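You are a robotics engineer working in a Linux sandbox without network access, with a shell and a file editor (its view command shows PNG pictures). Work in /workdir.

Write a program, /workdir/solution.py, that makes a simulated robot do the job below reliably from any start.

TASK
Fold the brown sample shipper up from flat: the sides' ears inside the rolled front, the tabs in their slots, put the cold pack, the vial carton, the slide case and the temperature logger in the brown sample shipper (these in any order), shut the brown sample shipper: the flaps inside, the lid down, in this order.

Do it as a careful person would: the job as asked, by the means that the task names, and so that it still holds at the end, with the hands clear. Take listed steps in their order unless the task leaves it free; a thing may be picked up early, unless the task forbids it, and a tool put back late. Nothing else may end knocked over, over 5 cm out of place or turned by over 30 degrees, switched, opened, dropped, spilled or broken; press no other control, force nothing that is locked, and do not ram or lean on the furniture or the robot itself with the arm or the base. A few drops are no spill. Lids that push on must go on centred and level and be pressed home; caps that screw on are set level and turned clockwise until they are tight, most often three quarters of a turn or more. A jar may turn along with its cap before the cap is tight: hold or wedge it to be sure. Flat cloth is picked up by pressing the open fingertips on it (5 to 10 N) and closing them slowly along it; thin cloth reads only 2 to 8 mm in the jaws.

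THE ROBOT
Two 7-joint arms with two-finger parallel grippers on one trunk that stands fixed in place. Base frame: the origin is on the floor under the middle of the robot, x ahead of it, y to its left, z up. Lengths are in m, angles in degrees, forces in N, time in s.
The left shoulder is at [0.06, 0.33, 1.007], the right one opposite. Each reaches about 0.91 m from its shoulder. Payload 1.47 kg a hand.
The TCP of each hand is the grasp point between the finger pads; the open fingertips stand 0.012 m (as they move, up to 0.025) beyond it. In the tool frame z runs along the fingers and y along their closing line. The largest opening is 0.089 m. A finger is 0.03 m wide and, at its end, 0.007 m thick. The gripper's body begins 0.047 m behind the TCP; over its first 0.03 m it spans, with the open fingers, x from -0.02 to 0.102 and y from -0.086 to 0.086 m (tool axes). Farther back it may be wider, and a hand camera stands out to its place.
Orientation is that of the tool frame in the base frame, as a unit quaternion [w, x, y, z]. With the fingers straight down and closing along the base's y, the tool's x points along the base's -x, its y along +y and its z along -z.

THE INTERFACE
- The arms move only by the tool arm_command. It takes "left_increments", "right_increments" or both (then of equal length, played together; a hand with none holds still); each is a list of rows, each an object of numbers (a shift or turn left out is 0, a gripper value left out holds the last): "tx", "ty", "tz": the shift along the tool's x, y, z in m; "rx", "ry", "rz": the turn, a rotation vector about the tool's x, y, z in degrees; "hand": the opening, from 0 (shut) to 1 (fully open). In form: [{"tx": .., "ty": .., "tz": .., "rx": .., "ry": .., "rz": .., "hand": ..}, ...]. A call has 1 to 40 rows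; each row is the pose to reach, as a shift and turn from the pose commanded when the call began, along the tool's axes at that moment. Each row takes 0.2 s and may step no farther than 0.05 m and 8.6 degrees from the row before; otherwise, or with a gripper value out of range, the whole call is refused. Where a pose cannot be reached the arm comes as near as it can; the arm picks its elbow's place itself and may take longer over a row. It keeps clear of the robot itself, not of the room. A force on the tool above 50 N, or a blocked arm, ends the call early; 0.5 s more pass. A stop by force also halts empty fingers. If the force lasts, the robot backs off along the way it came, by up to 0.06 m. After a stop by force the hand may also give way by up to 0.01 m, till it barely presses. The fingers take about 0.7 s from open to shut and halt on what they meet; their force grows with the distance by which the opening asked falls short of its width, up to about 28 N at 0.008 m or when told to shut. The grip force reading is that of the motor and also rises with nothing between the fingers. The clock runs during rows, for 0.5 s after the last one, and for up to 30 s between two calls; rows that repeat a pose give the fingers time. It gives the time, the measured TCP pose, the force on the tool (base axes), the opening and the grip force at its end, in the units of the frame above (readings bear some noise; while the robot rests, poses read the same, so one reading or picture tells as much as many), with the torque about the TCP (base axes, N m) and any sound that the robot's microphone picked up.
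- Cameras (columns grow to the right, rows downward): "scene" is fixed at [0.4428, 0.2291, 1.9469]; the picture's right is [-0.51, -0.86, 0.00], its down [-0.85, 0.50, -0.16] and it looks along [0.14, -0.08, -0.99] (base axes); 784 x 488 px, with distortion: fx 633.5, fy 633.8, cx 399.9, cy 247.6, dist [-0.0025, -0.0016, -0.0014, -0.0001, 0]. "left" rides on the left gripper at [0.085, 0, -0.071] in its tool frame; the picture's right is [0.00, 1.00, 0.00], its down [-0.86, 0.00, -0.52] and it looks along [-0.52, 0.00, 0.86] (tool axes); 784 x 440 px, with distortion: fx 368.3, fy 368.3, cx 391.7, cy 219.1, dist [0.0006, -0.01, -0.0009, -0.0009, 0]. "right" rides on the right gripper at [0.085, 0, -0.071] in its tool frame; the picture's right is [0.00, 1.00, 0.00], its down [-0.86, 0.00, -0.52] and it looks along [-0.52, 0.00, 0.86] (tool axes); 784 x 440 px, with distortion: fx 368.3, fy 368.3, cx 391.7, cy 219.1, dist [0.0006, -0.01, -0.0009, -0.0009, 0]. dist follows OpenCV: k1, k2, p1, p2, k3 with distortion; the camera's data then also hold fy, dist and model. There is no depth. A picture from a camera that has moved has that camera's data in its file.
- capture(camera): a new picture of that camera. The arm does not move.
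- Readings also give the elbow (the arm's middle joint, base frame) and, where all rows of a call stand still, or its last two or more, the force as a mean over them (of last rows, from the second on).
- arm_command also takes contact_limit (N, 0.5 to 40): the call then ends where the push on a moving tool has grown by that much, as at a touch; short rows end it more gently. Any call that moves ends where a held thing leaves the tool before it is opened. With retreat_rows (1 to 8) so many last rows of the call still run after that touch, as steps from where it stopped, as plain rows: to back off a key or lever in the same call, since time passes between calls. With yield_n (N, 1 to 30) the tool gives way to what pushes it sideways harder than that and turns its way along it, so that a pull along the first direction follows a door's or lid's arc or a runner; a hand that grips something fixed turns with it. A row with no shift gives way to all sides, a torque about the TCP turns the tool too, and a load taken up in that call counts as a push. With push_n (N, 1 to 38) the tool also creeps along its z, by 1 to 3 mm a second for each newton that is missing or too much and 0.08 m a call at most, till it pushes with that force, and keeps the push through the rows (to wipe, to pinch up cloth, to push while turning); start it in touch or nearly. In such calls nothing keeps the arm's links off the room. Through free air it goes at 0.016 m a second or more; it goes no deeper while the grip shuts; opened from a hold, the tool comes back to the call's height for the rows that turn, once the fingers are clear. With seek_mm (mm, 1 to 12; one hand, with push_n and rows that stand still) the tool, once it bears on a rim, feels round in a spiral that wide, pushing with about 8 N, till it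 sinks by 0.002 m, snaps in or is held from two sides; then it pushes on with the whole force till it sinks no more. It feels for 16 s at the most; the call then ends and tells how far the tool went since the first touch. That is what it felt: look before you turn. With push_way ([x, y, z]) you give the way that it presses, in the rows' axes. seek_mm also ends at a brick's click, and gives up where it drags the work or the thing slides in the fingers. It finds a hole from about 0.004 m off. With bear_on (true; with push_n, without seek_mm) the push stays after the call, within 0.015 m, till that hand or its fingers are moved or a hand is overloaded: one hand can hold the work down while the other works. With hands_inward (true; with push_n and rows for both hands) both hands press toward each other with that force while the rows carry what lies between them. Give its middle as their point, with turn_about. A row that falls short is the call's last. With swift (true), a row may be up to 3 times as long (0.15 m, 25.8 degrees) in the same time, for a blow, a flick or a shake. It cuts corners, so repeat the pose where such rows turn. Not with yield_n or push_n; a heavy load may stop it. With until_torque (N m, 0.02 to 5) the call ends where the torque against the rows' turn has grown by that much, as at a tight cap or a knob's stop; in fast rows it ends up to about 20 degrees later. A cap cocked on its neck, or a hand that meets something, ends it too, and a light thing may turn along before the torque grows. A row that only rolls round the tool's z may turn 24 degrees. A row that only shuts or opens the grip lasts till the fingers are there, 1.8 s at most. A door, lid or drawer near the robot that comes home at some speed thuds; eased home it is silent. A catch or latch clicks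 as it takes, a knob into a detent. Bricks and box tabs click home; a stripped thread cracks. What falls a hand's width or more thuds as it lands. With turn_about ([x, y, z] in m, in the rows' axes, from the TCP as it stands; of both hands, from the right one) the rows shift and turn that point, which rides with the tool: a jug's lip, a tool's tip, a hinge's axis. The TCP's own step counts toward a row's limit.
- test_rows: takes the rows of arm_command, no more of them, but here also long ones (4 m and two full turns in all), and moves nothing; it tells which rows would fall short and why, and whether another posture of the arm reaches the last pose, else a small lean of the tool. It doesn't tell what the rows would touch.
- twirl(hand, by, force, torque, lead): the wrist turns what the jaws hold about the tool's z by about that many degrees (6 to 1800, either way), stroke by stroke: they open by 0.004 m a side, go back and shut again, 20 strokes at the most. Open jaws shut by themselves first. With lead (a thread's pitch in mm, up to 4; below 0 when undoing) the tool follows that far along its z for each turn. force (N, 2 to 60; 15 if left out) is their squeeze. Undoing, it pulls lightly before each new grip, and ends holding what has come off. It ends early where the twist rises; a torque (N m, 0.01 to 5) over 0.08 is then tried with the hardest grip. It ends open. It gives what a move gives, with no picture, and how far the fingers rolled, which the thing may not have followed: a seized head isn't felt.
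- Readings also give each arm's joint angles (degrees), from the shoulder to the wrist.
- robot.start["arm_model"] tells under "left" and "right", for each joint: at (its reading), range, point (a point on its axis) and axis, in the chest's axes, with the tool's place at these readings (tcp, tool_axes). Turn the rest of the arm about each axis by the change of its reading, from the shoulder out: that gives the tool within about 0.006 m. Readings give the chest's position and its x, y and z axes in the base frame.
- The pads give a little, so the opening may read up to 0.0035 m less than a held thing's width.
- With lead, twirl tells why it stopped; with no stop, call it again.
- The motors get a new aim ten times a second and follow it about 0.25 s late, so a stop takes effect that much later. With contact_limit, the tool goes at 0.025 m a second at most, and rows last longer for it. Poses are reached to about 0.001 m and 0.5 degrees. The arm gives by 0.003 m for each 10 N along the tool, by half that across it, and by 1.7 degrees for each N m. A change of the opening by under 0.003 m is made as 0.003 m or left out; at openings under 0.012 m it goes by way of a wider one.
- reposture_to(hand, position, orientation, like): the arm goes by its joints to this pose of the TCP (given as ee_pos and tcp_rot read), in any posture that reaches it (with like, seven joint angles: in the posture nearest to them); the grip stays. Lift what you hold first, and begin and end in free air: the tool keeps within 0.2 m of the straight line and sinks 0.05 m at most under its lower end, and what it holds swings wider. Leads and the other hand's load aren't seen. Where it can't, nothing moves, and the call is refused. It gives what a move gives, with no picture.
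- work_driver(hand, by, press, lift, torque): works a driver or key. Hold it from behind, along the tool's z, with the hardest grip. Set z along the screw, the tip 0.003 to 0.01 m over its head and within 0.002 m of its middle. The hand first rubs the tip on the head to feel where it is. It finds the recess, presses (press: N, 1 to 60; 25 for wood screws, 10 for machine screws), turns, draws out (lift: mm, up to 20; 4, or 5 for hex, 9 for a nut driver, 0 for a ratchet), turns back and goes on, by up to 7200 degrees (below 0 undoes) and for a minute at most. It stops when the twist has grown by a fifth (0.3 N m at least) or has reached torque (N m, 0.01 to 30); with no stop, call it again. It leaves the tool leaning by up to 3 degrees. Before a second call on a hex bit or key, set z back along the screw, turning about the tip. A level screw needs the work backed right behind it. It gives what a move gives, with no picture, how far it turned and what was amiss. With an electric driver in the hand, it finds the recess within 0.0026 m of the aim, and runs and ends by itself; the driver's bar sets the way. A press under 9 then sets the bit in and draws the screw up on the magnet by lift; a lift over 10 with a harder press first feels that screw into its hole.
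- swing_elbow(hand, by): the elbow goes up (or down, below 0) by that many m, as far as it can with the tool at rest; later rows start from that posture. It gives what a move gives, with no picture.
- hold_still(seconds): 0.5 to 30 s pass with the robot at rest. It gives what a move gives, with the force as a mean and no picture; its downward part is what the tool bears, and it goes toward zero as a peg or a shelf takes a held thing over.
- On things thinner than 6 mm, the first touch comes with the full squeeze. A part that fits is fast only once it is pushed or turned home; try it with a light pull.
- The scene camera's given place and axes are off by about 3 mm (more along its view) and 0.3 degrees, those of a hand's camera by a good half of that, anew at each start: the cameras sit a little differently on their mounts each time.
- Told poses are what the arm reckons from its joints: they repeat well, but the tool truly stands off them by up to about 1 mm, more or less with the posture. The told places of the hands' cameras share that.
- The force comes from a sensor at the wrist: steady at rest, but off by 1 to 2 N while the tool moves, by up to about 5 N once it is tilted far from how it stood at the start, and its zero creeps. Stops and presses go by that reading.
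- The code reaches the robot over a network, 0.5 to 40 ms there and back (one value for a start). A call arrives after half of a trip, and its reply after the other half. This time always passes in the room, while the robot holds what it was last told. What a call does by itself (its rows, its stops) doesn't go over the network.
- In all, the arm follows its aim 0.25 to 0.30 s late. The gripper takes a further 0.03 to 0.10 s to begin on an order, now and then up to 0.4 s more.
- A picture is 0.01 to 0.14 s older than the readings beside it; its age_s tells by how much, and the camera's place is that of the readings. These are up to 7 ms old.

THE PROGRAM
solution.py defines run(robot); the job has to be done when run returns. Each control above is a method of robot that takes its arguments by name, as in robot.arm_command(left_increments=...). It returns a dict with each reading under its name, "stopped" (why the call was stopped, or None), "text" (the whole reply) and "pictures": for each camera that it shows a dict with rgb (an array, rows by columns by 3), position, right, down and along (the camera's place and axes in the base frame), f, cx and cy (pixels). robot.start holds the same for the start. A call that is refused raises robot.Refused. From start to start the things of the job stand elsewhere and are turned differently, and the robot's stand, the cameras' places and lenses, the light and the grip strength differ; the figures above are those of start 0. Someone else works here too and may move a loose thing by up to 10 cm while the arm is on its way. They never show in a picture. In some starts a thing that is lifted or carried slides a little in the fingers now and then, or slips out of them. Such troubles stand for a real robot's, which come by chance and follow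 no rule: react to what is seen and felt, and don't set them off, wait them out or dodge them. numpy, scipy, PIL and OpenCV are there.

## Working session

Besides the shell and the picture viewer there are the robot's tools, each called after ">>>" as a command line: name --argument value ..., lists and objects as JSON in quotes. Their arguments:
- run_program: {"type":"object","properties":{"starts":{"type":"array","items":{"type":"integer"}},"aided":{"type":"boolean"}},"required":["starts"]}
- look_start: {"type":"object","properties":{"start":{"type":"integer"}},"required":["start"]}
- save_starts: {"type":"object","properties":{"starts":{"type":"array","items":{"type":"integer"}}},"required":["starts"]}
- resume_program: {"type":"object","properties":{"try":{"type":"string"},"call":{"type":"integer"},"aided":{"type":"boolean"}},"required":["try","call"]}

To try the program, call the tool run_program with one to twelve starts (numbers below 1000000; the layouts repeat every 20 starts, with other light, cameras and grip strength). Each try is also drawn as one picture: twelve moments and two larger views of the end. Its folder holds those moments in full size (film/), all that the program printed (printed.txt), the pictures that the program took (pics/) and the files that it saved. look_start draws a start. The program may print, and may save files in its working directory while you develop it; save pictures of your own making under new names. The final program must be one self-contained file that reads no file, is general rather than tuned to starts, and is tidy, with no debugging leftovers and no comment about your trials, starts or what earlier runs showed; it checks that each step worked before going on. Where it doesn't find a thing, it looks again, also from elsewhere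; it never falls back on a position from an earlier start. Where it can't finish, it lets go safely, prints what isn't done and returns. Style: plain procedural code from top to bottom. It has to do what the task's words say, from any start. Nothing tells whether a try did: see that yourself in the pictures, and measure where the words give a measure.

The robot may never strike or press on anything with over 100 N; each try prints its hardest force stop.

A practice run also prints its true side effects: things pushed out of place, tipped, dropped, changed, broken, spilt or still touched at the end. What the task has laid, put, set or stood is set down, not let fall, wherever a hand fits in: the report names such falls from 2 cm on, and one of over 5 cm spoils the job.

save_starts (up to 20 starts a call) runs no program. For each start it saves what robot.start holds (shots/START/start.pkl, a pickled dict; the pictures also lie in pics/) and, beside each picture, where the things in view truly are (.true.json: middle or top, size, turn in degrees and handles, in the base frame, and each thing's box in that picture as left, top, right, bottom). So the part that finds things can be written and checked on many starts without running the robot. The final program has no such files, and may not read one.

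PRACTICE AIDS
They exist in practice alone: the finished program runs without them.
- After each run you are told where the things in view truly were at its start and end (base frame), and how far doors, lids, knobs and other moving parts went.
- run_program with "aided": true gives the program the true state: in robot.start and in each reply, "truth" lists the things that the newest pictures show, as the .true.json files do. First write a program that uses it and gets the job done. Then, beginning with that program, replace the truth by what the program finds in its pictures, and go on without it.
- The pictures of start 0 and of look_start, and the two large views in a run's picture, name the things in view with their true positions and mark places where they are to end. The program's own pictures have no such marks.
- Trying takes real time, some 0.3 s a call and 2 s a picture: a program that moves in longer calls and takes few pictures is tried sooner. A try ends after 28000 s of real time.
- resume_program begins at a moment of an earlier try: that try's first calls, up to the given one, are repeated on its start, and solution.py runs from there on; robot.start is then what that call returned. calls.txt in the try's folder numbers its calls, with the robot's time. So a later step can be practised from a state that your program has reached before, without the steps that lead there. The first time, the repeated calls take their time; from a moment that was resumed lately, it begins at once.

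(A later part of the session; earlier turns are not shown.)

View /workdir/v/s429.png

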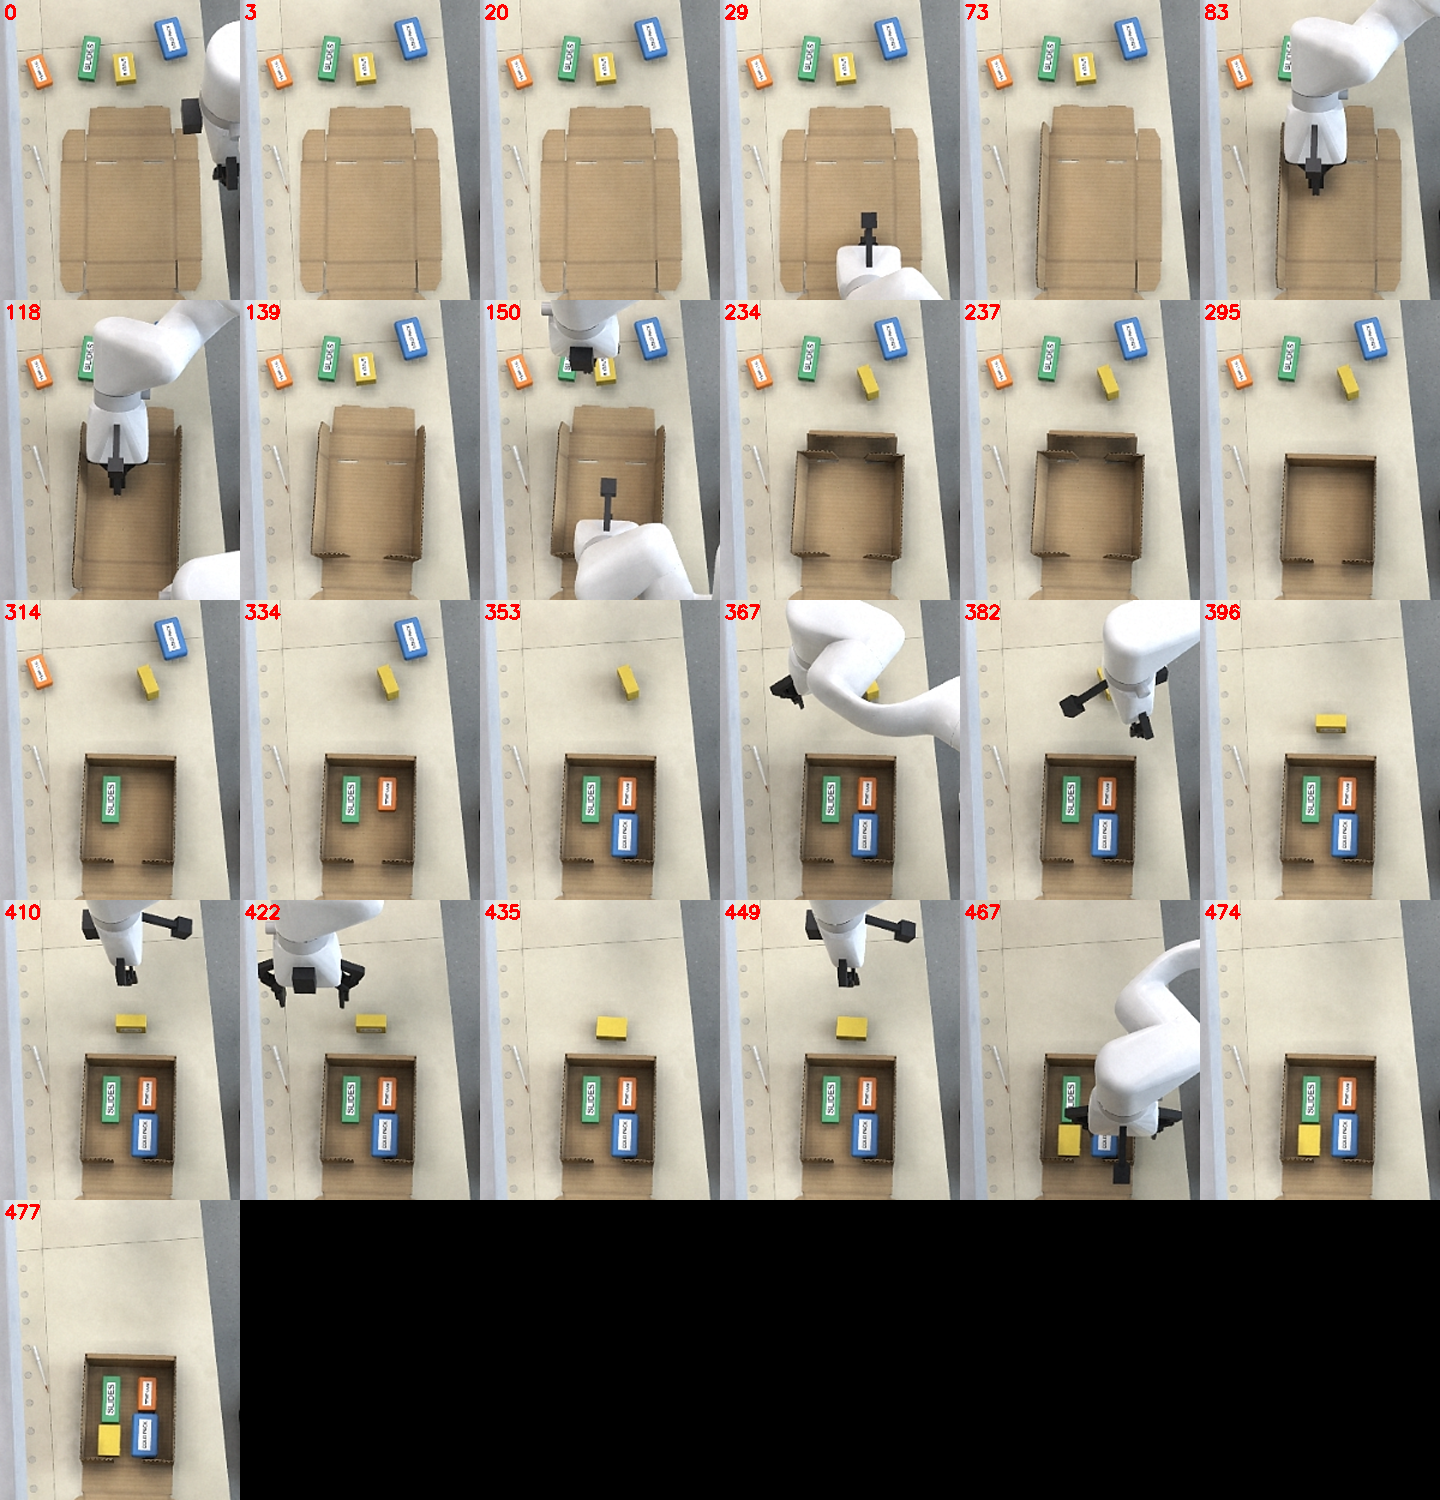

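View /workdir/v/h429.png

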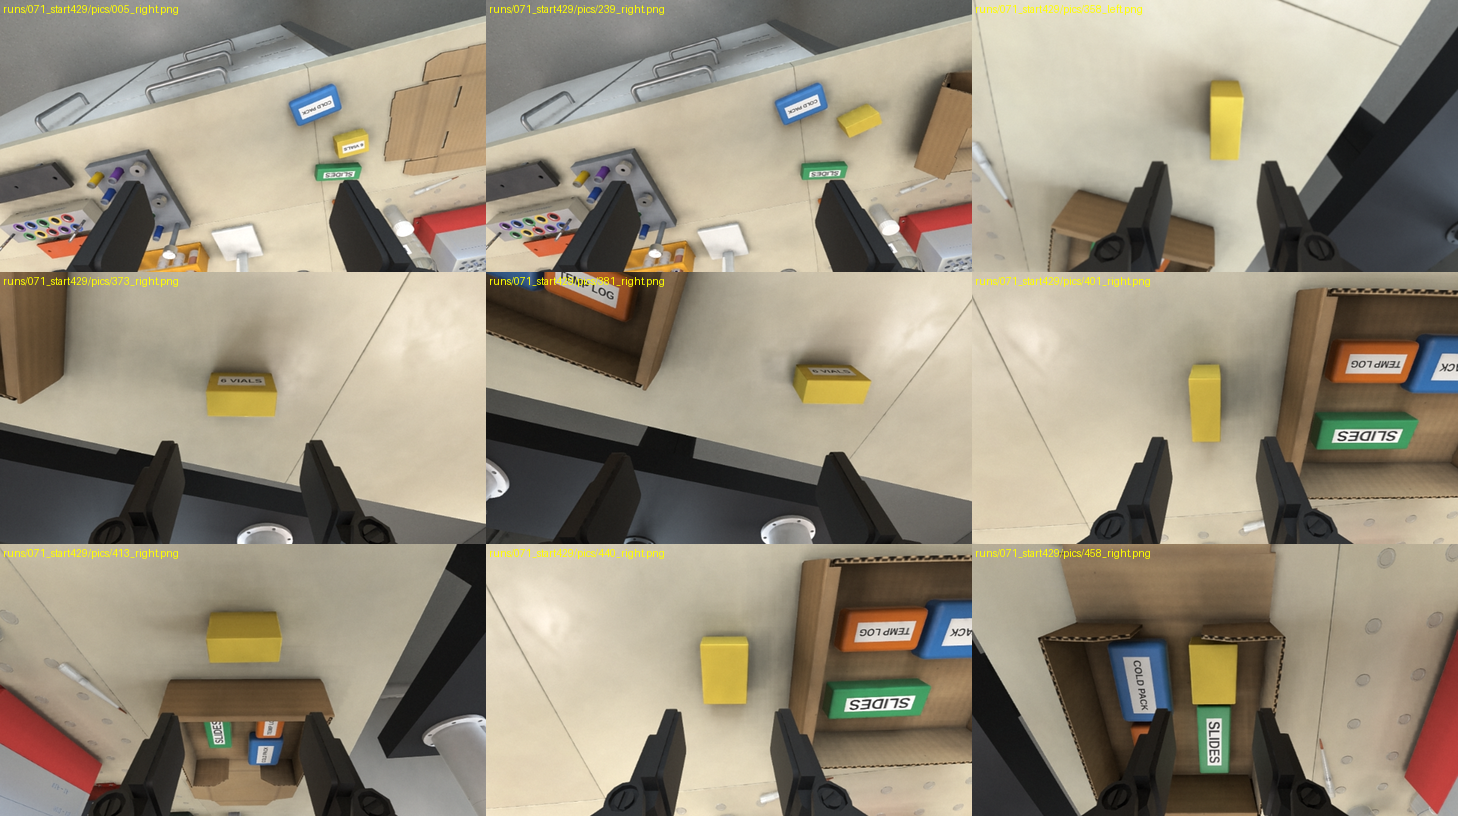

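```bash
cd /workdir && cat core.py
```

```text
"""Folds the sample shipper up from flat, loads the four items into it and shuts it.

Lengths are in mm, angles in degrees, forces in N. The shipper's frame lies on the table under the middle of its base:
u points to its far side, v to its lid and w up. S holds the robot, its last reading and what is known of the job.
"""
import re
from itertools import product

import cv2
import numpy as np
from scipy.optimize import least_squares
from scipy.spatial import ConvexHull, QhullError
from scipy.spatial.transform import Rotation

U, V, W = np.eye(3)
Z = W
DOWN = np.diag([-1.0, 1.0, -1.0])
SHOULDER = {'left': np.array([60.0, 330.0, 1007.0]), 'right': np.array([60.0, -330.0, 1007.0])}
OTHER = {'left': 'right', 'right': 'left'}
REACH, FULL_REACH = 610.0, 638.0
POSTURE = [40, -45, -21, 122, -15, 99, -143]
OPEN = 89.0
TABLE = 850.0
CAMERAS = ('scene', 'left', 'right')
ITEMS = {
    'cold pack': {'size': (75, 45, 17), 'spot': (-27, 38)},
    'vial carton': {'size': (52, 36, 22), 'spot': (32, 50)},
    'slide case': {'size': (82, 30, 17), 'spot': (32, -23)},
    'temperature logger': {'size': (60, 32, 16), 'spot': (-30, -35)},
}
WALLS = (76.5, 89.0)
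S = {}


class Trouble(Exception):
    """A step did not work."""


class OutOfReach(Trouble):
    """An arm fell short of a pose."""


def sind(a):
    return np.sin(np.radians(a))


def cosd(a):
    return np.cos(np.radians(a))


def vec(*a):
    return np.array(a, float)


def unit(a):
    return np.asarray(a, float) / np.linalg.norm(a)


def rot(axis, degrees):
    return Rotation.from_rotvec(unit(axis) * np.radians(degrees)).as_matrix()


def axes(z, x):
    z = unit(z)
    x = unit(np.asarray(x, float) - z * (z @ x))
    return np.column_stack([x, np.cross(z, x), z])


def tip_z(gap):
    """How far the fingertips stand beyond the TCP at this opening."""
    return np.sqrt(55.0 ** 2 - (gap / 2 - 9) ** 2) - 29.6


TIP = vec(0, 0, tip_z(0))
NOSE = vec(-15, 0, tip_z(0))


def measured(hand):
    w, x, y, z = S['reading'][hand + '_tcp_rot']
    return np.array(S['reading'][hand + '_ee_pos']) * 1000, Rotation.from_quat([x, y, z, w]).as_matrix()


def force(hand):
    """Force on the tool in the shipper's axes."""
    return S['turn'].T @ S['reading'][hand + '_ft_force']


def opening(hand):
    return S['reading'][hand + '_grip_width'] * 1000


def lean_and_yaw(hand, R):
    """Splits an orientation into its lean and a yaw within the range of this arm's wrist."""
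    z = R[:, 2]
    axis = np.cross(-Z, z)
    size = np.linalg.norm(axis)
    lean = axis / size * np.arctan2(size, -z[2]) if size > 1e-9 else np.zeros(3)
    x = Rotation.from_rotvec(-lean).apply(R[:, 0])
    yaw = np.degrees(np.arctan2(-x[1], -x[0]))
    return lean, (yaw + 45) % 360 - 45 if hand == 'left' else 45 - (45 - yaw) % 360


def between(hand, a, b, t):
    (lean_a, yaw_a), (lean_b, yaw_b) = lean_and_yaw(hand, a[1]), lean_and_yaw(hand, b[1])
    lean = Rotation.from_rotvec(lean_a + (lean_b - lean_a) * t).as_matrix()
    return a[0] + (b[0] - a[0]) * t, lean @ rot(Z, yaw_a + (yaw_b - yaw_a) * t) @ DOWN


def rows_needed(hand, a, b, step, turn):
    way = [between(hand, a, b, t)[1] for t in np.linspace(0, 1, 9)]
    angle = 8 * max(np.degrees(Rotation.from_matrix(p.T @ q).magnitude()) for p, q in zip(way, way[1:]))
    return max(np.linalg.norm(b[0] - a[0]) / step, angle / turn)


def increment(hand, p, R):
    p0, R0 = S['aim'][hand]
    numbers = np.r_[R0.T @ (p - p0) / 1000, Rotation.from_matrix(R0.T @ R).as_rotvec(degrees=True)]
    return dict(zip(('tx', 'ty', 'tz', 'rx', 'ry', 'rz'), numbers.tolist()))


def can_reach(hand, way):
    return 'fall short' not in S['robot'].test_rows(**{hand + '_increments': [increment(hand, p, R) for p, R, _ in way]})['text']


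def move(ways, step=40.0, turn=8.0, carrying=False, **options):
    """Takes each hand through its poses (position, orientation, opening or None); true if it ended at a touch."""
    ways = {hand: way if isinstance(way, list) else [way] for hand, way in ways.items()}
    rows, legs, last = {hand: [] for hand in ways}, [], dict(S['aim'])
    for i in range(max(len(way) for way in ways.values())):
        goal = {hand: way[min(i, len(way) - 1)] for hand, way in ways.items()}
        n = int(np.ceil(max(1, max(rows_needed(hand, last[hand], goal[hand], step, turn) for hand in ways) - 1e-6)))
        legs += [i] * n
        for hand in ways:
            rows[hand] += [between(hand, last[hand], goal[hand], j / n) + (goal[hand][2],) for j in range(1, n + 1)]
            last[hand] = goal[hand]
    for first in range(0, len(legs), 40):
        call = {}
        for hand in ways:
            part = rows[hand][first:first + 40]
            call[hand + '_increments'] = [increment(hand, p, R) | ({} if gap is None else {'hand': min(gap / OPEN, 1.0)}) for p, R, gap in part]
            S['aim'][hand] = part[-1][:2]
        reply = S['reading'] = S['robot'].arm_command(**call, **options)
        heard(reply, ways, options)  #DBG
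        stopped = reply['stopped'] or ''
        S['clicks'] += str(reply.get('heard', '')).count('click')
        still = {hand: [S['aim'][hand] + (None,)] for hand in OTHER if hand not in ways}
        short = [hand for hand in ways if any(hand + ' hand out of reach' in key for key in reply)]
        for hand in OTHER if stopped else short:
            S['aim'][hand] = measured(hand)
        if 'left the tool' in stopped and not carrying:
            row = re.search(r'row (\d+)', stopped)
            leg = legs[min(first + int(row.group(1)) - 1, len(legs) - 1) if row else first]
            return move({hand: way[min(leg, len(way) - 1):] for hand, way in (ways | still).items()}, step, turn, **options)
        if stopped and 'contact_limit' in options and 'left the tool' not in stopped:
            return True
        if stopped:
            raise Trouble(stopped)
        if short:
            raise OutOfReach('the %s hand cannot reach' % short[0])
    return False


def wait(seconds):
    S['reading'] = S['robot'].hold_still(seconds=seconds)
    note(S['reading'])  #DBG


def to_base(point):
    return S['origin'] + S['turn'] @ np.asarray(point, float)


def to_box(point):
    return S['turn'].T @ (np.asarray(point, float) - S['origin'])


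def pose(point, R, local=TIP, gap=None):
    """The pose that puts a point of the tool at a point of the shipper's frame; R is in the shipper's axes."""
    R = S['turn'] @ R
    return to_base(point) - R @ np.asarray(local, float), R, gap


def where(hand, local):
    p, R = measured(hand)
    return to_box(p + R @ local)


def shifted(hand, by, gap=None):
    p, R = S['aim'][hand]
    return p + S['turn'] @ np.asarray(by, float), R, gap


def toward_shoulder(hand, point):
    return unit((to_box(SHOULDER[hand]) - point) * vec(1, 1, 0))


def stretch(hand, p, R):
    """How far the wrist is from the shoulder in this pose."""
    d = p - 247 * R[:, 2] - SHOULDER[hand]
    along = d @ R[:, 2]
    return np.hypot(along, np.sqrt(d @ d - along ** 2) - 76)


def lean_for_reach(hand, points, R, way):
    """The least lean of the hand's top along way that brings the wrist within reach at all these points."""
    for angle in range(0, 41, 2):
        if all(stretch(hand, *pose(point, rot(np.cross(W, way), angle) @ R)[:2]) < REACH for point in points):
            break
    return rot(np.cross(W, way), angle)


def in_reach(hand, goal, limit=REACH):
    """A pose in free air, drawn toward the shoulder as far as the arm needs."""
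    p, R, gap = goal
    while stretch(hand, p, R) > limit:
        p = p + 5 * unit((SHOULDER[hand] - p) * vec(1, 1, 0))
    return p, R, gap


def air(hand, *goals):
    """Takes the shut hand through points over the shipper, fingers down; each goal also names the camera's side."""
    move({hand: [in_reach(hand, pose(point, axes(-W, camera), gap=0)) for point, camera in goals]})


def rest_pose(hand):
    """Up and back, from where the hand's camera overlooks the table."""
    side = 1 if hand == 'left' else -1
    return vec(330, 330 * side, 1130), rot(Z, 15 * side) @ DOWN, OPEN


def reposture(hand):
    """Brings an arm to rest by its joints, in the posture that their ranges are reckoned from."""
    p, R, _ = rest_pose(hand)
    turn = np.roll(Rotation.from_matrix(R).as_quat(), 1)
    S['reading'] = S['robot'].reposture_to(hand=hand, position=(p / 1000).tolist(), orientation=turn.tolist(), like=POSTURE)
    S['aim'] = {hand: measured(hand) for hand in OTHER}
    log('   unwound', hand, S['reading'][hand + '_joint angles'], S['reading']['stopped'])  #DBG


def unwind():
    for hand in OTHER:
        if np.abs(np.subtract(S['reading'][hand + '_joint angles'], POSTURE)).max() > 12:
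            reposture(hand)


def park(hand):
    p, R = S['aim'][hand]
    if np.linalg.norm(p - rest_pose(hand)[0]) > 5:
        move({hand: in_reach(hand, (vec(p[0], p[1], max(p[2], 1000)), R, None))})
        try:
            move({hand: rest_pose(hand)})
        except OutOfReach:
            reposture(hand)


def leaving_order():
    """The right hand goes first, unless the left one has come over into its way."""
    return ('left', 'right') if S['aim']['left'][0][1] < -80 else ('right', 'left')


def rest():
    for hand in leaving_order():
        park(hand)
    unwind()
```

```bash
cd /workdir && cat fold.py main.py
```

```text
# The way of the rolled front: the angles of its three creases, the finger's place on the inner wall, and its lean.
ROLL = (
    (35, 6, 70, 10, 30), (50, 6, 72, 10, 30), (65, 8, 74, 11, 30), (78, 10, 76, 13, 30), (88, 12, 78, 18, 30), (90, 13, 79, 23, 30),
    (90, 15, 80, 31, 28), (90, 30, 82, 32, 22), (90, 42, 86, 32, 16), (90, 52, 92, 33, 8), (90, 60, 98, 37, 0),
)


def press(hand, newtons, zero):
    """Bears down until the tool feels that much from below, and gives way to what it feels from the side."""
    down = -W + 0.25 * toward_shoulder(hand, where(hand, TIP))
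    for _ in range(7):
        felt = force(hand) - zero
        if felt[2] > newtons - 1.5:
            return
        move({hand: shifted(hand, down * min(0.5 * (newtons - felt[2]) + 0.5, 8) + np.clip(felt * (0.3, 0.3, 0), -3, 3))}, step=4)


def hold(hand, u, v, away, lean, newtons):
    """Presses the shipper on the table with the shut fingertips, the hand leaning along away."""
    R = axes(-W * cosd(lean) - away * sind(lean), -away)
    move({hand: [in_reach(hand, pose((u, v, 130), R, NOSE, 0)), pose((u, v, 10), R, NOSE)]})
    zero = force(hand)
    if not move({hand: pose((u, v, -7), R, NOSE)}, contact_limit=3):
        raise Trouble('the holding hand met nothing')
    press(hand, newtons, zero)
    st('hold')  #DBG
    look(shaded=True)
    if np.linalg.norm(where(hand, NOSE) - (u, v, 3)) > 12:
        raise Trouble('the shipper is not where the hand came down')


def let_go(hand, up):
    p, R = measured(hand)
    move({hand: (p + 3 * Z, R, None)}, step=8)
    move({hand: in_reach(hand, (p + up * Z, R, None))})


def edge_pose(panel, d, w):
    """The shut hand with its narrow face d out from a panel's crease and its tip w above the table."""
    return pose(panel['hinge'] + panel['out'] * d + W * w, panel['R'], panel['nose'], 0)


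def edge_place(hand, panel):
    p = where(hand, panel['nose']) - panel['hinge']
    return p @ panel['out'], p[2]


def flat_panel(u, v, out, width, R=None, rise=None, gap=6):
    """A panel that lies flat, with the hand's orientation and the corner of the fingertips that meets its edge."""
    R = axes(-W, out) if R is None else R
    nose = TIP + vec(-15 * np.sign(R[:, 0] @ out), -5 * np.sign(np.round(R[2, 1], 2)), 0)
    return {'hinge': vec(u, v, 0), 'out': out, 'width': width, 'R': R, 'nose': nose, 'rise': rise or 0.42 * width, 'start': width + gap}


def land(hand, panel):
    """Sets the fingertips on the table beyond a panel's edge; gives the free force and the height asked for."""
    for _ in range(4):
        move({hand: [edge_pose(panel, panel['start'], 30), edge_pose(panel, panel['start'], 8)]})
        zero, w = force(hand), 4
        while w > -4 and force(hand)[2] - zero[2] < 2.5 and edge_place(hand, panel)[1] > -1.5:
            w -= 2
            move({hand: edge_pose(panel, panel['start'], w)}, step=3)
        floor = edge_place(hand, panel)[1]
        if floor < -1.5:
            w, floor = w - floor - 0.3, -0.3
            move({hand: edge_pose(panel, panel['start'], w)})
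        if floor < 2:
            panel['floor'] = floor
            return zero, w
        st('landed high', floor)  #DBG
        move({hand: edge_pose(panel, panel['start'], 30)})
        along = np.cross(W, panel['out'])
        panel['hinge'] = panel['hinge'] - 18 * along * np.sign(along @ (panel['hinge'] - (0, 150, 0)) + 0.1)
    raise Trouble('something lies where the finger has to go')


def lift_edge(hand, panel, newtons=17):
    """Presses on a flat panel's edge and carries it up, so that the crease keeps a bend."""
    holder, out, width, start = OTHER[hand], panel['out'], panel['width'], panel['start']
    outward = -out @ toward_shoulder(hand, panel['hinge'] + out * width)
    for _ in range(3):
        zero, w = land(hand, panel)
        floor, d, push, braced, more = panel['floor'], width + 2, 0, 0, 4
        for _ in range(8):
            brace = max(0, min(12, 3 + 0.6 * push) - braced)
            d, w, braced = d - more, w - 0.4 * more * max(0, outward), braced + brace
            move({hand: edge_pose(panel, d, w), holder: shifted(holder, out * brace)}, step=2.5)
            felt, (edge, high) = force(hand) - zero, edge_place(hand, panel)
            push = felt @ out
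            st('push', round(d, 1), round(w, 1), round(edge, 1), round(high, 1), round(floor, 1))  #DBG
            more = np.clip((newtons + 1 - push) * 0.5 + 0.1 * felt[2] * max(0, -outward), 0, 5)
            w += np.clip(floor - high + 0.4 * (felt[2] - 3), -2, 3)
            if (push > newtons - 2 and felt[2] < 5) or edge < width - 12:
                break
        met, raised = push > newtons / 2, False
        for step in range(10 if met else 0):
            a = np.degrees(np.arcsin(max(0, high - floor) / width))
            ahead = a + (5 if step == 0 else 8)
            d -= width * (cosd(a) - cosd(ahead)) + np.clip((newtons - push) * 0.5, -1, 3)
            w += width * (sind(ahead) - sind(a))
            move({hand: edge_pose(panel, d, w)}, step=4)
            push = (force(hand) - zero) @ out
            st('lift', round(edge_place(hand, panel)[1], 1))  #DBG
            if push < (newtons / 2 if raised else 3):
                break
            edge, high = edge_place(hand, panel)
            edge += width - np.sqrt(width ** 2 - (high - floor) ** 2)
            raised = high - floor > min(19, panel['rise'])
            if high - floor > panel['rise']:
                wait(1.5)
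                break
        if met:
            panel['hinge'] = panel['hinge'] + out * (edge - width)
        move({hand: edge_pose(panel, start + 3, 25 if met else 3), holder: shifted(holder, out * -0.6 * braced)})
        if raised or not met:
            return


def crease(hand, panel, angle, dwell, aside=0):
    """Raises a flat panel by its edge and folds it over by angle, while the other hand holds the card."""
    width, start = panel['width'], panel['start']

    def arc(a, preload=3):
        s, c, push = sind(a), cosd(a), np.interp(a, [20, 60], [preload, 3])
        if a <= 90:
            d, w = width * c + 1.5 * s - push, 1.5 + width * s - 1.5 * c - np.interp(a, [50, 85], [7, 10])
        else:
            d, w = (width - 9) * c + (1.5 - push) * s, 1.5 + (width - 9) * s - (1.5 - push) * c
        return clear(d, w, np.interp(a, [45, 90], [0, 1]))

    def clear(d, w, part=1):
        p, R, gap = edge_pose(panel, d, w)
        return p + S['turn'] @ V * aside * part, R, gap

    move({hand: in_reach(hand, edge_pose(panel, start + 1, 70))})
    for _ in range(3):
        lift_edge(hand, panel)
        move({hand: edge_pose(panel, start + 2, 7)})
        move({hand: edge_pose(panel, start + 2, max(panel['floor'], 0) + 1)}, step=3)
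        st('free')  #DBG
        zero = force(hand)
        for preload in (3, 4.5, 6):
            move({hand: arc(10, preload)}, step=3)
            st('preload', preload)  #DBG
            if (force(hand) - zero) @ panel['out'] > 9:
                break
        move({hand: [arc(a, preload) for a in (18, 27, 36, 45)]})
        st('45', S['reading'][hand + '_elbow'])  #DBG
        borne = np.linalg.norm(force(hand) - zero)
        move({hand: [arc(a, preload) for a in np.linspace(45, angle, 11)[1:]]})
        st('max', np.array(edge_place(hand, panel)))  #DBG
        borne = max(borne, np.linalg.norm(force(hand) - zero))
        if dwell:
            wait(dwell)
        back = start - width / 2 - 4
        move({hand: [arc(a) for a in (120, 95) if a < angle] + [clear(back, width + 2), in_reach(hand, clear(back, 95))]})
        st('rest')  #DBG
        if borne > 1.8:
            return
    raise Trouble('a panel does not come up')


def bend_ear(hand, su, sv):
    """Swings an ear of a raised side in and far past its place, so that it rests square."""
    name = '%s %s ear' % ('near' if su < 0 else 'far', 'front' if sv < 0 else 'back')
    if bent(name):
        return
    up, inward, along = vec(su * sind(12), 0, cosd(12)), vec(-su * cosd(12), 0, sind(12)), sv * V
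    root = vec(su * 76.5, sv * 88.3, 1.5) + 13 * up
    R = axes(-W, along)
    extremes = [root + vec(su * u, sv * v, 30) for u, v in ((30, 35), (-30, 25), (-45, -15), (-20, -40))]
    R = lean_for_reach(hand, extremes, R, toward_shoulder(hand, root)) @ R
    outline = np.array([(x, y * side, z) for x in (-15, 15) for side in (-1, 1) for y, z in ((5, 0), (12, -7), (13, -18))]) @ R.T

    def arc(a, r=33, high=0):
        normal = inward * cosd(a) - along * sind(a)
        point = root + r * (along * cosd(a) + inward * sind(a)) - normal * (1.5 + max(outline @ normal))
        return pose(point + W * (high + max(0, -5 - min(outline[:, 2]))), R, TIP, 0)

    S['folds'][name] = (0, 50, 105)
    move({hand: [in_reach(hand, arc(-20, 38, 80)), arc(-20, 38, 45), arc(-20, 38, 4)]})
    move({hand: [arc(a) for a in (0, 20, 40, 60, 80, 100, 115, 130, 145, 157, 168)]})
    st('ear')  #DBG
    wait(3)
    move({hand: [arc(140), arc(110), arc(75), arc(65, 38), arc(65, 38, 70)]})
    st('ear rest')  #DBG
    S['folds'][name] = (80, 105)


def bent(name):
    return min(S['folds'].get(name, (0,))) > 0


def raise_panel(name, rests, *how):
    """Creases a panel that is still flat, and notes between which angles it then rests."""
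    if not bent(name):
        S['folds'][name] = (0, rests[1] / 2, rests[1])
        crease(*how)
        S['folds'][name] = rests


def far_lifter(v):
    """The hand for a far panel's edge and the way it leans; the left elbow swings wide unless the shipper is turned to it."""
    within = stretch('right', *pose((135, v, 0), rot(U, 30) @ axes(-W, -U))[:2]) < REACH + 10
    return ('right', -1) if within and S['place'][2] < 3 else ('left', 1)


def raise_far_side():
    lifter, sv = far_lifter(42)
    hold(OTHER[lifter], -30, 20 if sv > 0 else 62, -sv * V, 40, 27)
    air(lifter, ((110, 42 + 160 * sv, 130), -U))
    raise_panel('far side', (62, 90), lifter, flat_panel(76.5, 42, U, 44.5, rot(U, -30 * sv) @ axes(-W, -U)), 142, 4, 25 * sv)
    air(lifter, ((110, 42 + 180 * sv, 130), -U))
    let_go(OTHER[lifter], 70)


def raise_near_side():
    hold('right', 25, -40, -V, 40, 27)
    air('left', ((-130, 200, 130), -U))
    raise_panel('near side', (62, 90), 'left', flat_panel(-76.5, -35, -U, 44.5), 142, 4, 30)
    air('left', ((-100, 190, 130), -U), ((-100, 190, 130), V))
    look(shaded=True)
    bend_ear('left', -1, 1)
    bend_ear('left', 1, 1)
    air('left', ((0, 170, 170), V))
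    let_go('right', 100)


def slant_for(point):
    """The least lean toward the robot, about the shipper's length, with which the right hand reaches a point."""
    return next((a for a in range(0, 30, 2) if stretch('right', *pose(point, rot(V, -a) @ axes(-W, U))[:2]) < FULL_REACH - 5), 30)


def free_spot(places):
    """Where along the inner wall's edge the items leave most room for the finger."""
    def room(u):
        return min(10, clearance(placed(grid((u - 13, u, u + 13), (-188, -200, -213, -226), 0), S['place']), places)) - 0.02 * abs(u)

    return max((0, -15, 15, -32, 32, -42, 42, -52, 52, -69, 69), key=room)


def curl_front():
    """Bends the front ears in, then creases the inner wall and the front wall so that both keep a bend."""
    u = free_spot(find_items())
    air('right', ((40, -200, 160), -V))
    hold('left', 0, 35, V, 30, 27)
    bend_ear('right', 1, -1)
    air('right', ((0, -170, 130), -V))
    bend_ear('right', -1, -1)
    R = rot(V, -slant_for((u, -100, 65))) @ axes(-W, -V)
    inner = flat_panel(u, -143.3, -V, 44.7 if 20 < abs(u) < 62 else 42.2, R, rise=29)
    S['folds'] = {'roof': (0, 12), 'front': (0, 6)} | S['folds']
    raise_panel('inner', (50, 85), 'right', inner, 135, 1)
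    raise_panel('front', (28, 62), 'right', flat_panel(u, inner['hinge'][1] + 51.8, -V, 53.3, R, rise=26, gap=30), 80, 3)
    let_go('left', 110)


def chain(a, b, c, s):
    """The point (v, w) on the inner wall's outside, s from its crease, at these angles of the front's creases."""
    v = -91.5 - 45 * cosd(a) - 6.8 * cosd(a + b) - s * cosd(a + b + c) - 1.5 * sind(a + b + c)
    w = 1.5 + 45 * sind(a) + 6.8 * sind(a + b) + s * sind(a + b + c) - 1.5 * cosd(a + b + c)
    return v, w


def square_sides():
    """Draws both sides upright with the left fingers on the back ears, and holds the shipper down by them."""
    R = axes(-W, V)

    def tips(w, gap):
        return pose((0, 87, w), R, (0, 0, tip_z(gap)), gap)

    move({'left': [tips(110, 89), tips(57, 89)]})
    zero = force('left')
    for w, gap in ((50, 89), (47, 82), (44, 75), (41, 69), (38, 63), (31, 66)):
        move({'left': tips(w, gap)})
        st('sq', w, opening('left'))  #DBG
    if force('left')[2] - zero[2] < 3:
        raise Trouble('the back ears are not under the fingers')


def roll_front(slant):
    """Stands the front wall up, rolls the inner wall over the ears and pinches it against the front wall."""
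    def finger(v, w, lean, gap):
        return pose((slant - 5, v, w), rot(U, lean) @ rot(V, -slant) @ axes(-W, U), (-15, -gap / 2, tip_z(gap)), gap)

    move({'right': [in_reach('right', finger(-160, 100, 30, 40)), finger(-148, 50, 30, 40)]})
    S['folds'] |= {'front': (28, 60, 92), 'roof': (0, 45, 90), 'inner': (50, 95, 140)}
    for a, b, c, s, lean in ROLL:
        v, w = chain(a, b, c, s)
        move({'right': finger(v, w, lean, (v + 93.5) / cosd(lean) if a == 90 else 39)}, step=6, turn=4)
        st('roll', a, b, c, opening('right'), S['reading']['right_gripper_force'])  #DBG
        if force('right')[2] > 18:
            raise Trouble('the inner wall jams')
    move({'right': finger(-72, 10, 0, 22)})
    move({'right': finger(-85, 10, 0, 0)})
    st('g', opening('right'), S['reading']['right_gripper_force'])  #DBG
    if opening('right') > 26:
        raise Trouble('the inner wall has not rolled over')


def seat_tabs(slant):
    """Presses on the rolled front with the left hand while the right one works the tabs into their slots."""
    let_go('left', 50)
    air('left', ((-30, 170, 130), V), ((-30, 170, 130), -U))
    corner = TIP + vec(15, 0, 0)
    for back, aside in ((10, 0), (10, 8), (20, 8), (20, 16), (25, 24)):
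        R = rot(U, -back) @ rot(V, -max(30, 28 + slant) - aside) @ axes(-W, -U)
        way = [pose(point, R, corner) for point in ((-75, 0, 120), (-68, -50, 68), (-64, -85.5, 57), (-64, -91, 35))]
        if can_reach('left', way):
            break
    log('lean', back, aside, slant)  #DBG
    move({'left': way[:-1]})
    zero, S['clicks'] = force('left'), 0
    for newtons in (24, 30, 34, 36):
        move({'right': shifted('right', (0, 0, 0), 10)})
        press('left', newtons, zero)
        st('pressed', where('left', corner))  #DBG
        move({'right': shifted('right', (0, 0, 0), 0)})
        st('shut', where('left', corner), opening('right'))  #DBG
        move({'right': shifted('right', (0, 0, 0), 12)})
        st('light', where('left', corner), opening('right'), S['clicks'])  #DBG
        if S['clicks'] >= 2:
            press('left', 38, zero)
            wait(3)
            st('home', where('left', corner))  #DBG
            break
    let_go('left', 15)
    move({'left': way[1::-1]})
    park('left')
    move({'right': shifted('right', (0, 0, 0), 36)})
    move({'right': shifted('right', (0, 20, 0), 80)})
    let_go('right', 100)
    st('up')  #DBG
    if S['clicks'] < 2:
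        raise Trouble('the tabs did not click home')


def front_slant(shift=0):
    """The lean that the right hand needs to roll the front, were the shipper shifted by this much."""
    return next((a for a in range(0, 30, 2) if slant_for(vec(a, -70, 60) + shift) <= a), 30)


def draw_nearer():
    """Drags the shipper toward the right shoulder, so that the right hand need not lean into the left one's way."""
    if front_slant() > 10:
        way, places, far = toward_shoulder('right', vec(0, -70, 0)), find_items(), 0
        front = grid((-60, -20, 20, 60), (-160, -195), 0)
        while far < 100 and front_slant(far * way) > 6 and clearance(placed(front + (far + 5) * way, S['place']), places) > 0:
            far += 5
        hold('left', 0, 35, V, 30, 10)
        move({'left': shifted('left', far * way)}, step=4)
        set_place(S['place'] + S['turn'] @ way * far)
        st('drawn', far)  #DBG
        let_go('left', 110)


def lock_front():
    if len(S['folds']['front']) > 1:
        slant = front_slant()
        square_sides()
        roll_front(slant)
        seat_tabs(slant)
        S['folds'] |= {name: (90,) for name in S['folds']}


def clear_hands():
    """Sets down or lets go of what the fingers hold and takes both hands away."""
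    for hand in ('right', 'left'):
        try:
            p, R = measured(hand)
            if S['reading'][hand + '_gripper_force'] > 5 and opening(hand) > 1:
                if hand == S['carrier']:
                    move({hand: (vec(p[0], p[1], TABLE + 20), R, None)}, contact_limit=3)
                p, R = measured(hand)
                move({hand: (p, R, opening(hand) + 12)})
            if p[2] < 1020:
                move({hand: in_reach(hand, (p - 70 * R[:, 2], R, None), FULL_REACH)}, step=15)
            park(hand)
        except (Trouble, S['robot'].Refused) as trouble:
            print('The %s hand did not get clear: %s.' % (hand, trouble))
    S['carrier'] = None


def succeeds(step):
    """Does a step and looks at the outcome; after trouble it looks anew and tries again."""
    before = dict(S['folds'])
    for attempt in range(12 if step is load_items else 6):
        try:
            if attempt and step is not find_shipper:
                rest()
                look()
            step()
            rest()
            if shipper_found():
                return True
            S['folds'] = {name: tuple({*angles, *before.get(name, (0,))}) for name, angles in S['folds'].items()}
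            print('Trouble: the shipper does not look as it should.')
        except (Trouble, ValueError, QhullError, S['robot'].Refused) as trouble:
            print('Trouble: %s.' % trouble)
            log('TROUBLE', trouble, [(k, S['reading'][k]) for k in S['reading'] if 'joint a' in k or 'ee_pos' in k]); st('end')  #DBG
            clear_hands()
    return False


def run(robot):
    S.clear()
    S.update(robot=robot, reading=robot.start, clicks=0, carries=0, carrier=None, folds={}, loaded=[], askew={}, missed={}, table={})
    S['mount'] = {camera: np.zeros(6) for camera in CAMERAS}
    S['aim'] = {hand: measured(hand) for hand in OTHER}
    steps = [
        ('find the blank', find_shipper),
        ('raise the far side', raise_far_side),
        ('raise the near side and bend the back ears in', raise_near_side),
        ('bend the front ears in and crease the front', curl_front),
        ('bring the front within reach', draw_nearer),
        ('roll the front and seat its tabs', lock_front),
        ('put the items in', load_items),
        ('make room for the lid', slide_for_creases),
        ('crease the near wing', crease_near_wing),
        ('crease the far wing', crease_far_wing),
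        ('crease the flap', crease_flap),
        ('make room for the hands', slide_for_shutting),
        ('tuck the flaps in and shut the lid', shut_lid),
    ]
    first = begin(robot)  #DBG
    for number, (what, step) in enumerate(steps):
        if number < first: continue  #DBG
        mark(number, what)  #DBG
        if not succeeds(step):
            print('Not done: %s.' % '; '.join(what for what, _ in steps[number:]))
            return
    wait(10); look(); st('end')  #DBG
    print('The shipper is folded, loaded and shut.')
```

```bash
cd /workdir; cat build.py; ls; sed -n 126,205p runs/071_start429/calls.txt | cut -c1-120 | paste - - - | column -t | head -40
```

```text
import sys, re
src = ''.join(open(f).read() for f in ['core.py', 'see.py', 'fold.py', 'load.py', 'lid.py', 'main.py'])
if sys.argv[1:] == ['final']:
    src = ''.join(l for l in src.splitlines(True) if '#DBG' not in l)
else:
    src += open('dbg.py').read()
    if len(sys.argv) > 2 and sys.argv[1] != 'extra':
        src += '\nRESUME = (%s, %s)\n' % (sys.argv[2], open('runs/%s/state%s.txt' % (sys.argv[1], sys.argv[2])).read())
    if sys.argv[1:2] == ['extra']: src += ''.join(open(f).read() for f in sys.argv[2:])
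open('solution.py', 'w').write(src)
an1.py
an2.py
an3.py
an4.py
an5.py
an6.py
bak
build.py
chk.py
cl.py
cl2.py
cl3.py
cl4.py
close.pkl
core.py
cs.py
dbg.py
dev.py
dl.py
e1.py
e2.py
e3.py
e4.py
e5.py
e6.py
e7.py
e8.py
e9.py
endv.py
fm.py
fm2.py
fm3.py
fold.py
j1.py
j2.py
j3.py
jl.py
jt.py
lay.py
lib0.py
lib1.py
lid.py
ll.sh
load.py
main.py
mk2.sh
old
p1.py
pics
post.py
runs
see.py
sheet.py
shots
solution.py
start0
stray.pkl
sv.py
sv2.py
t1.py
t10.py
t2.py
t3.py
t4.py
t5.py
t6.py
t7.py
t8.py
t9.py
tr.sh
v
x1.py
x2.py
x3.py
x5.pybash: column: command not found
```

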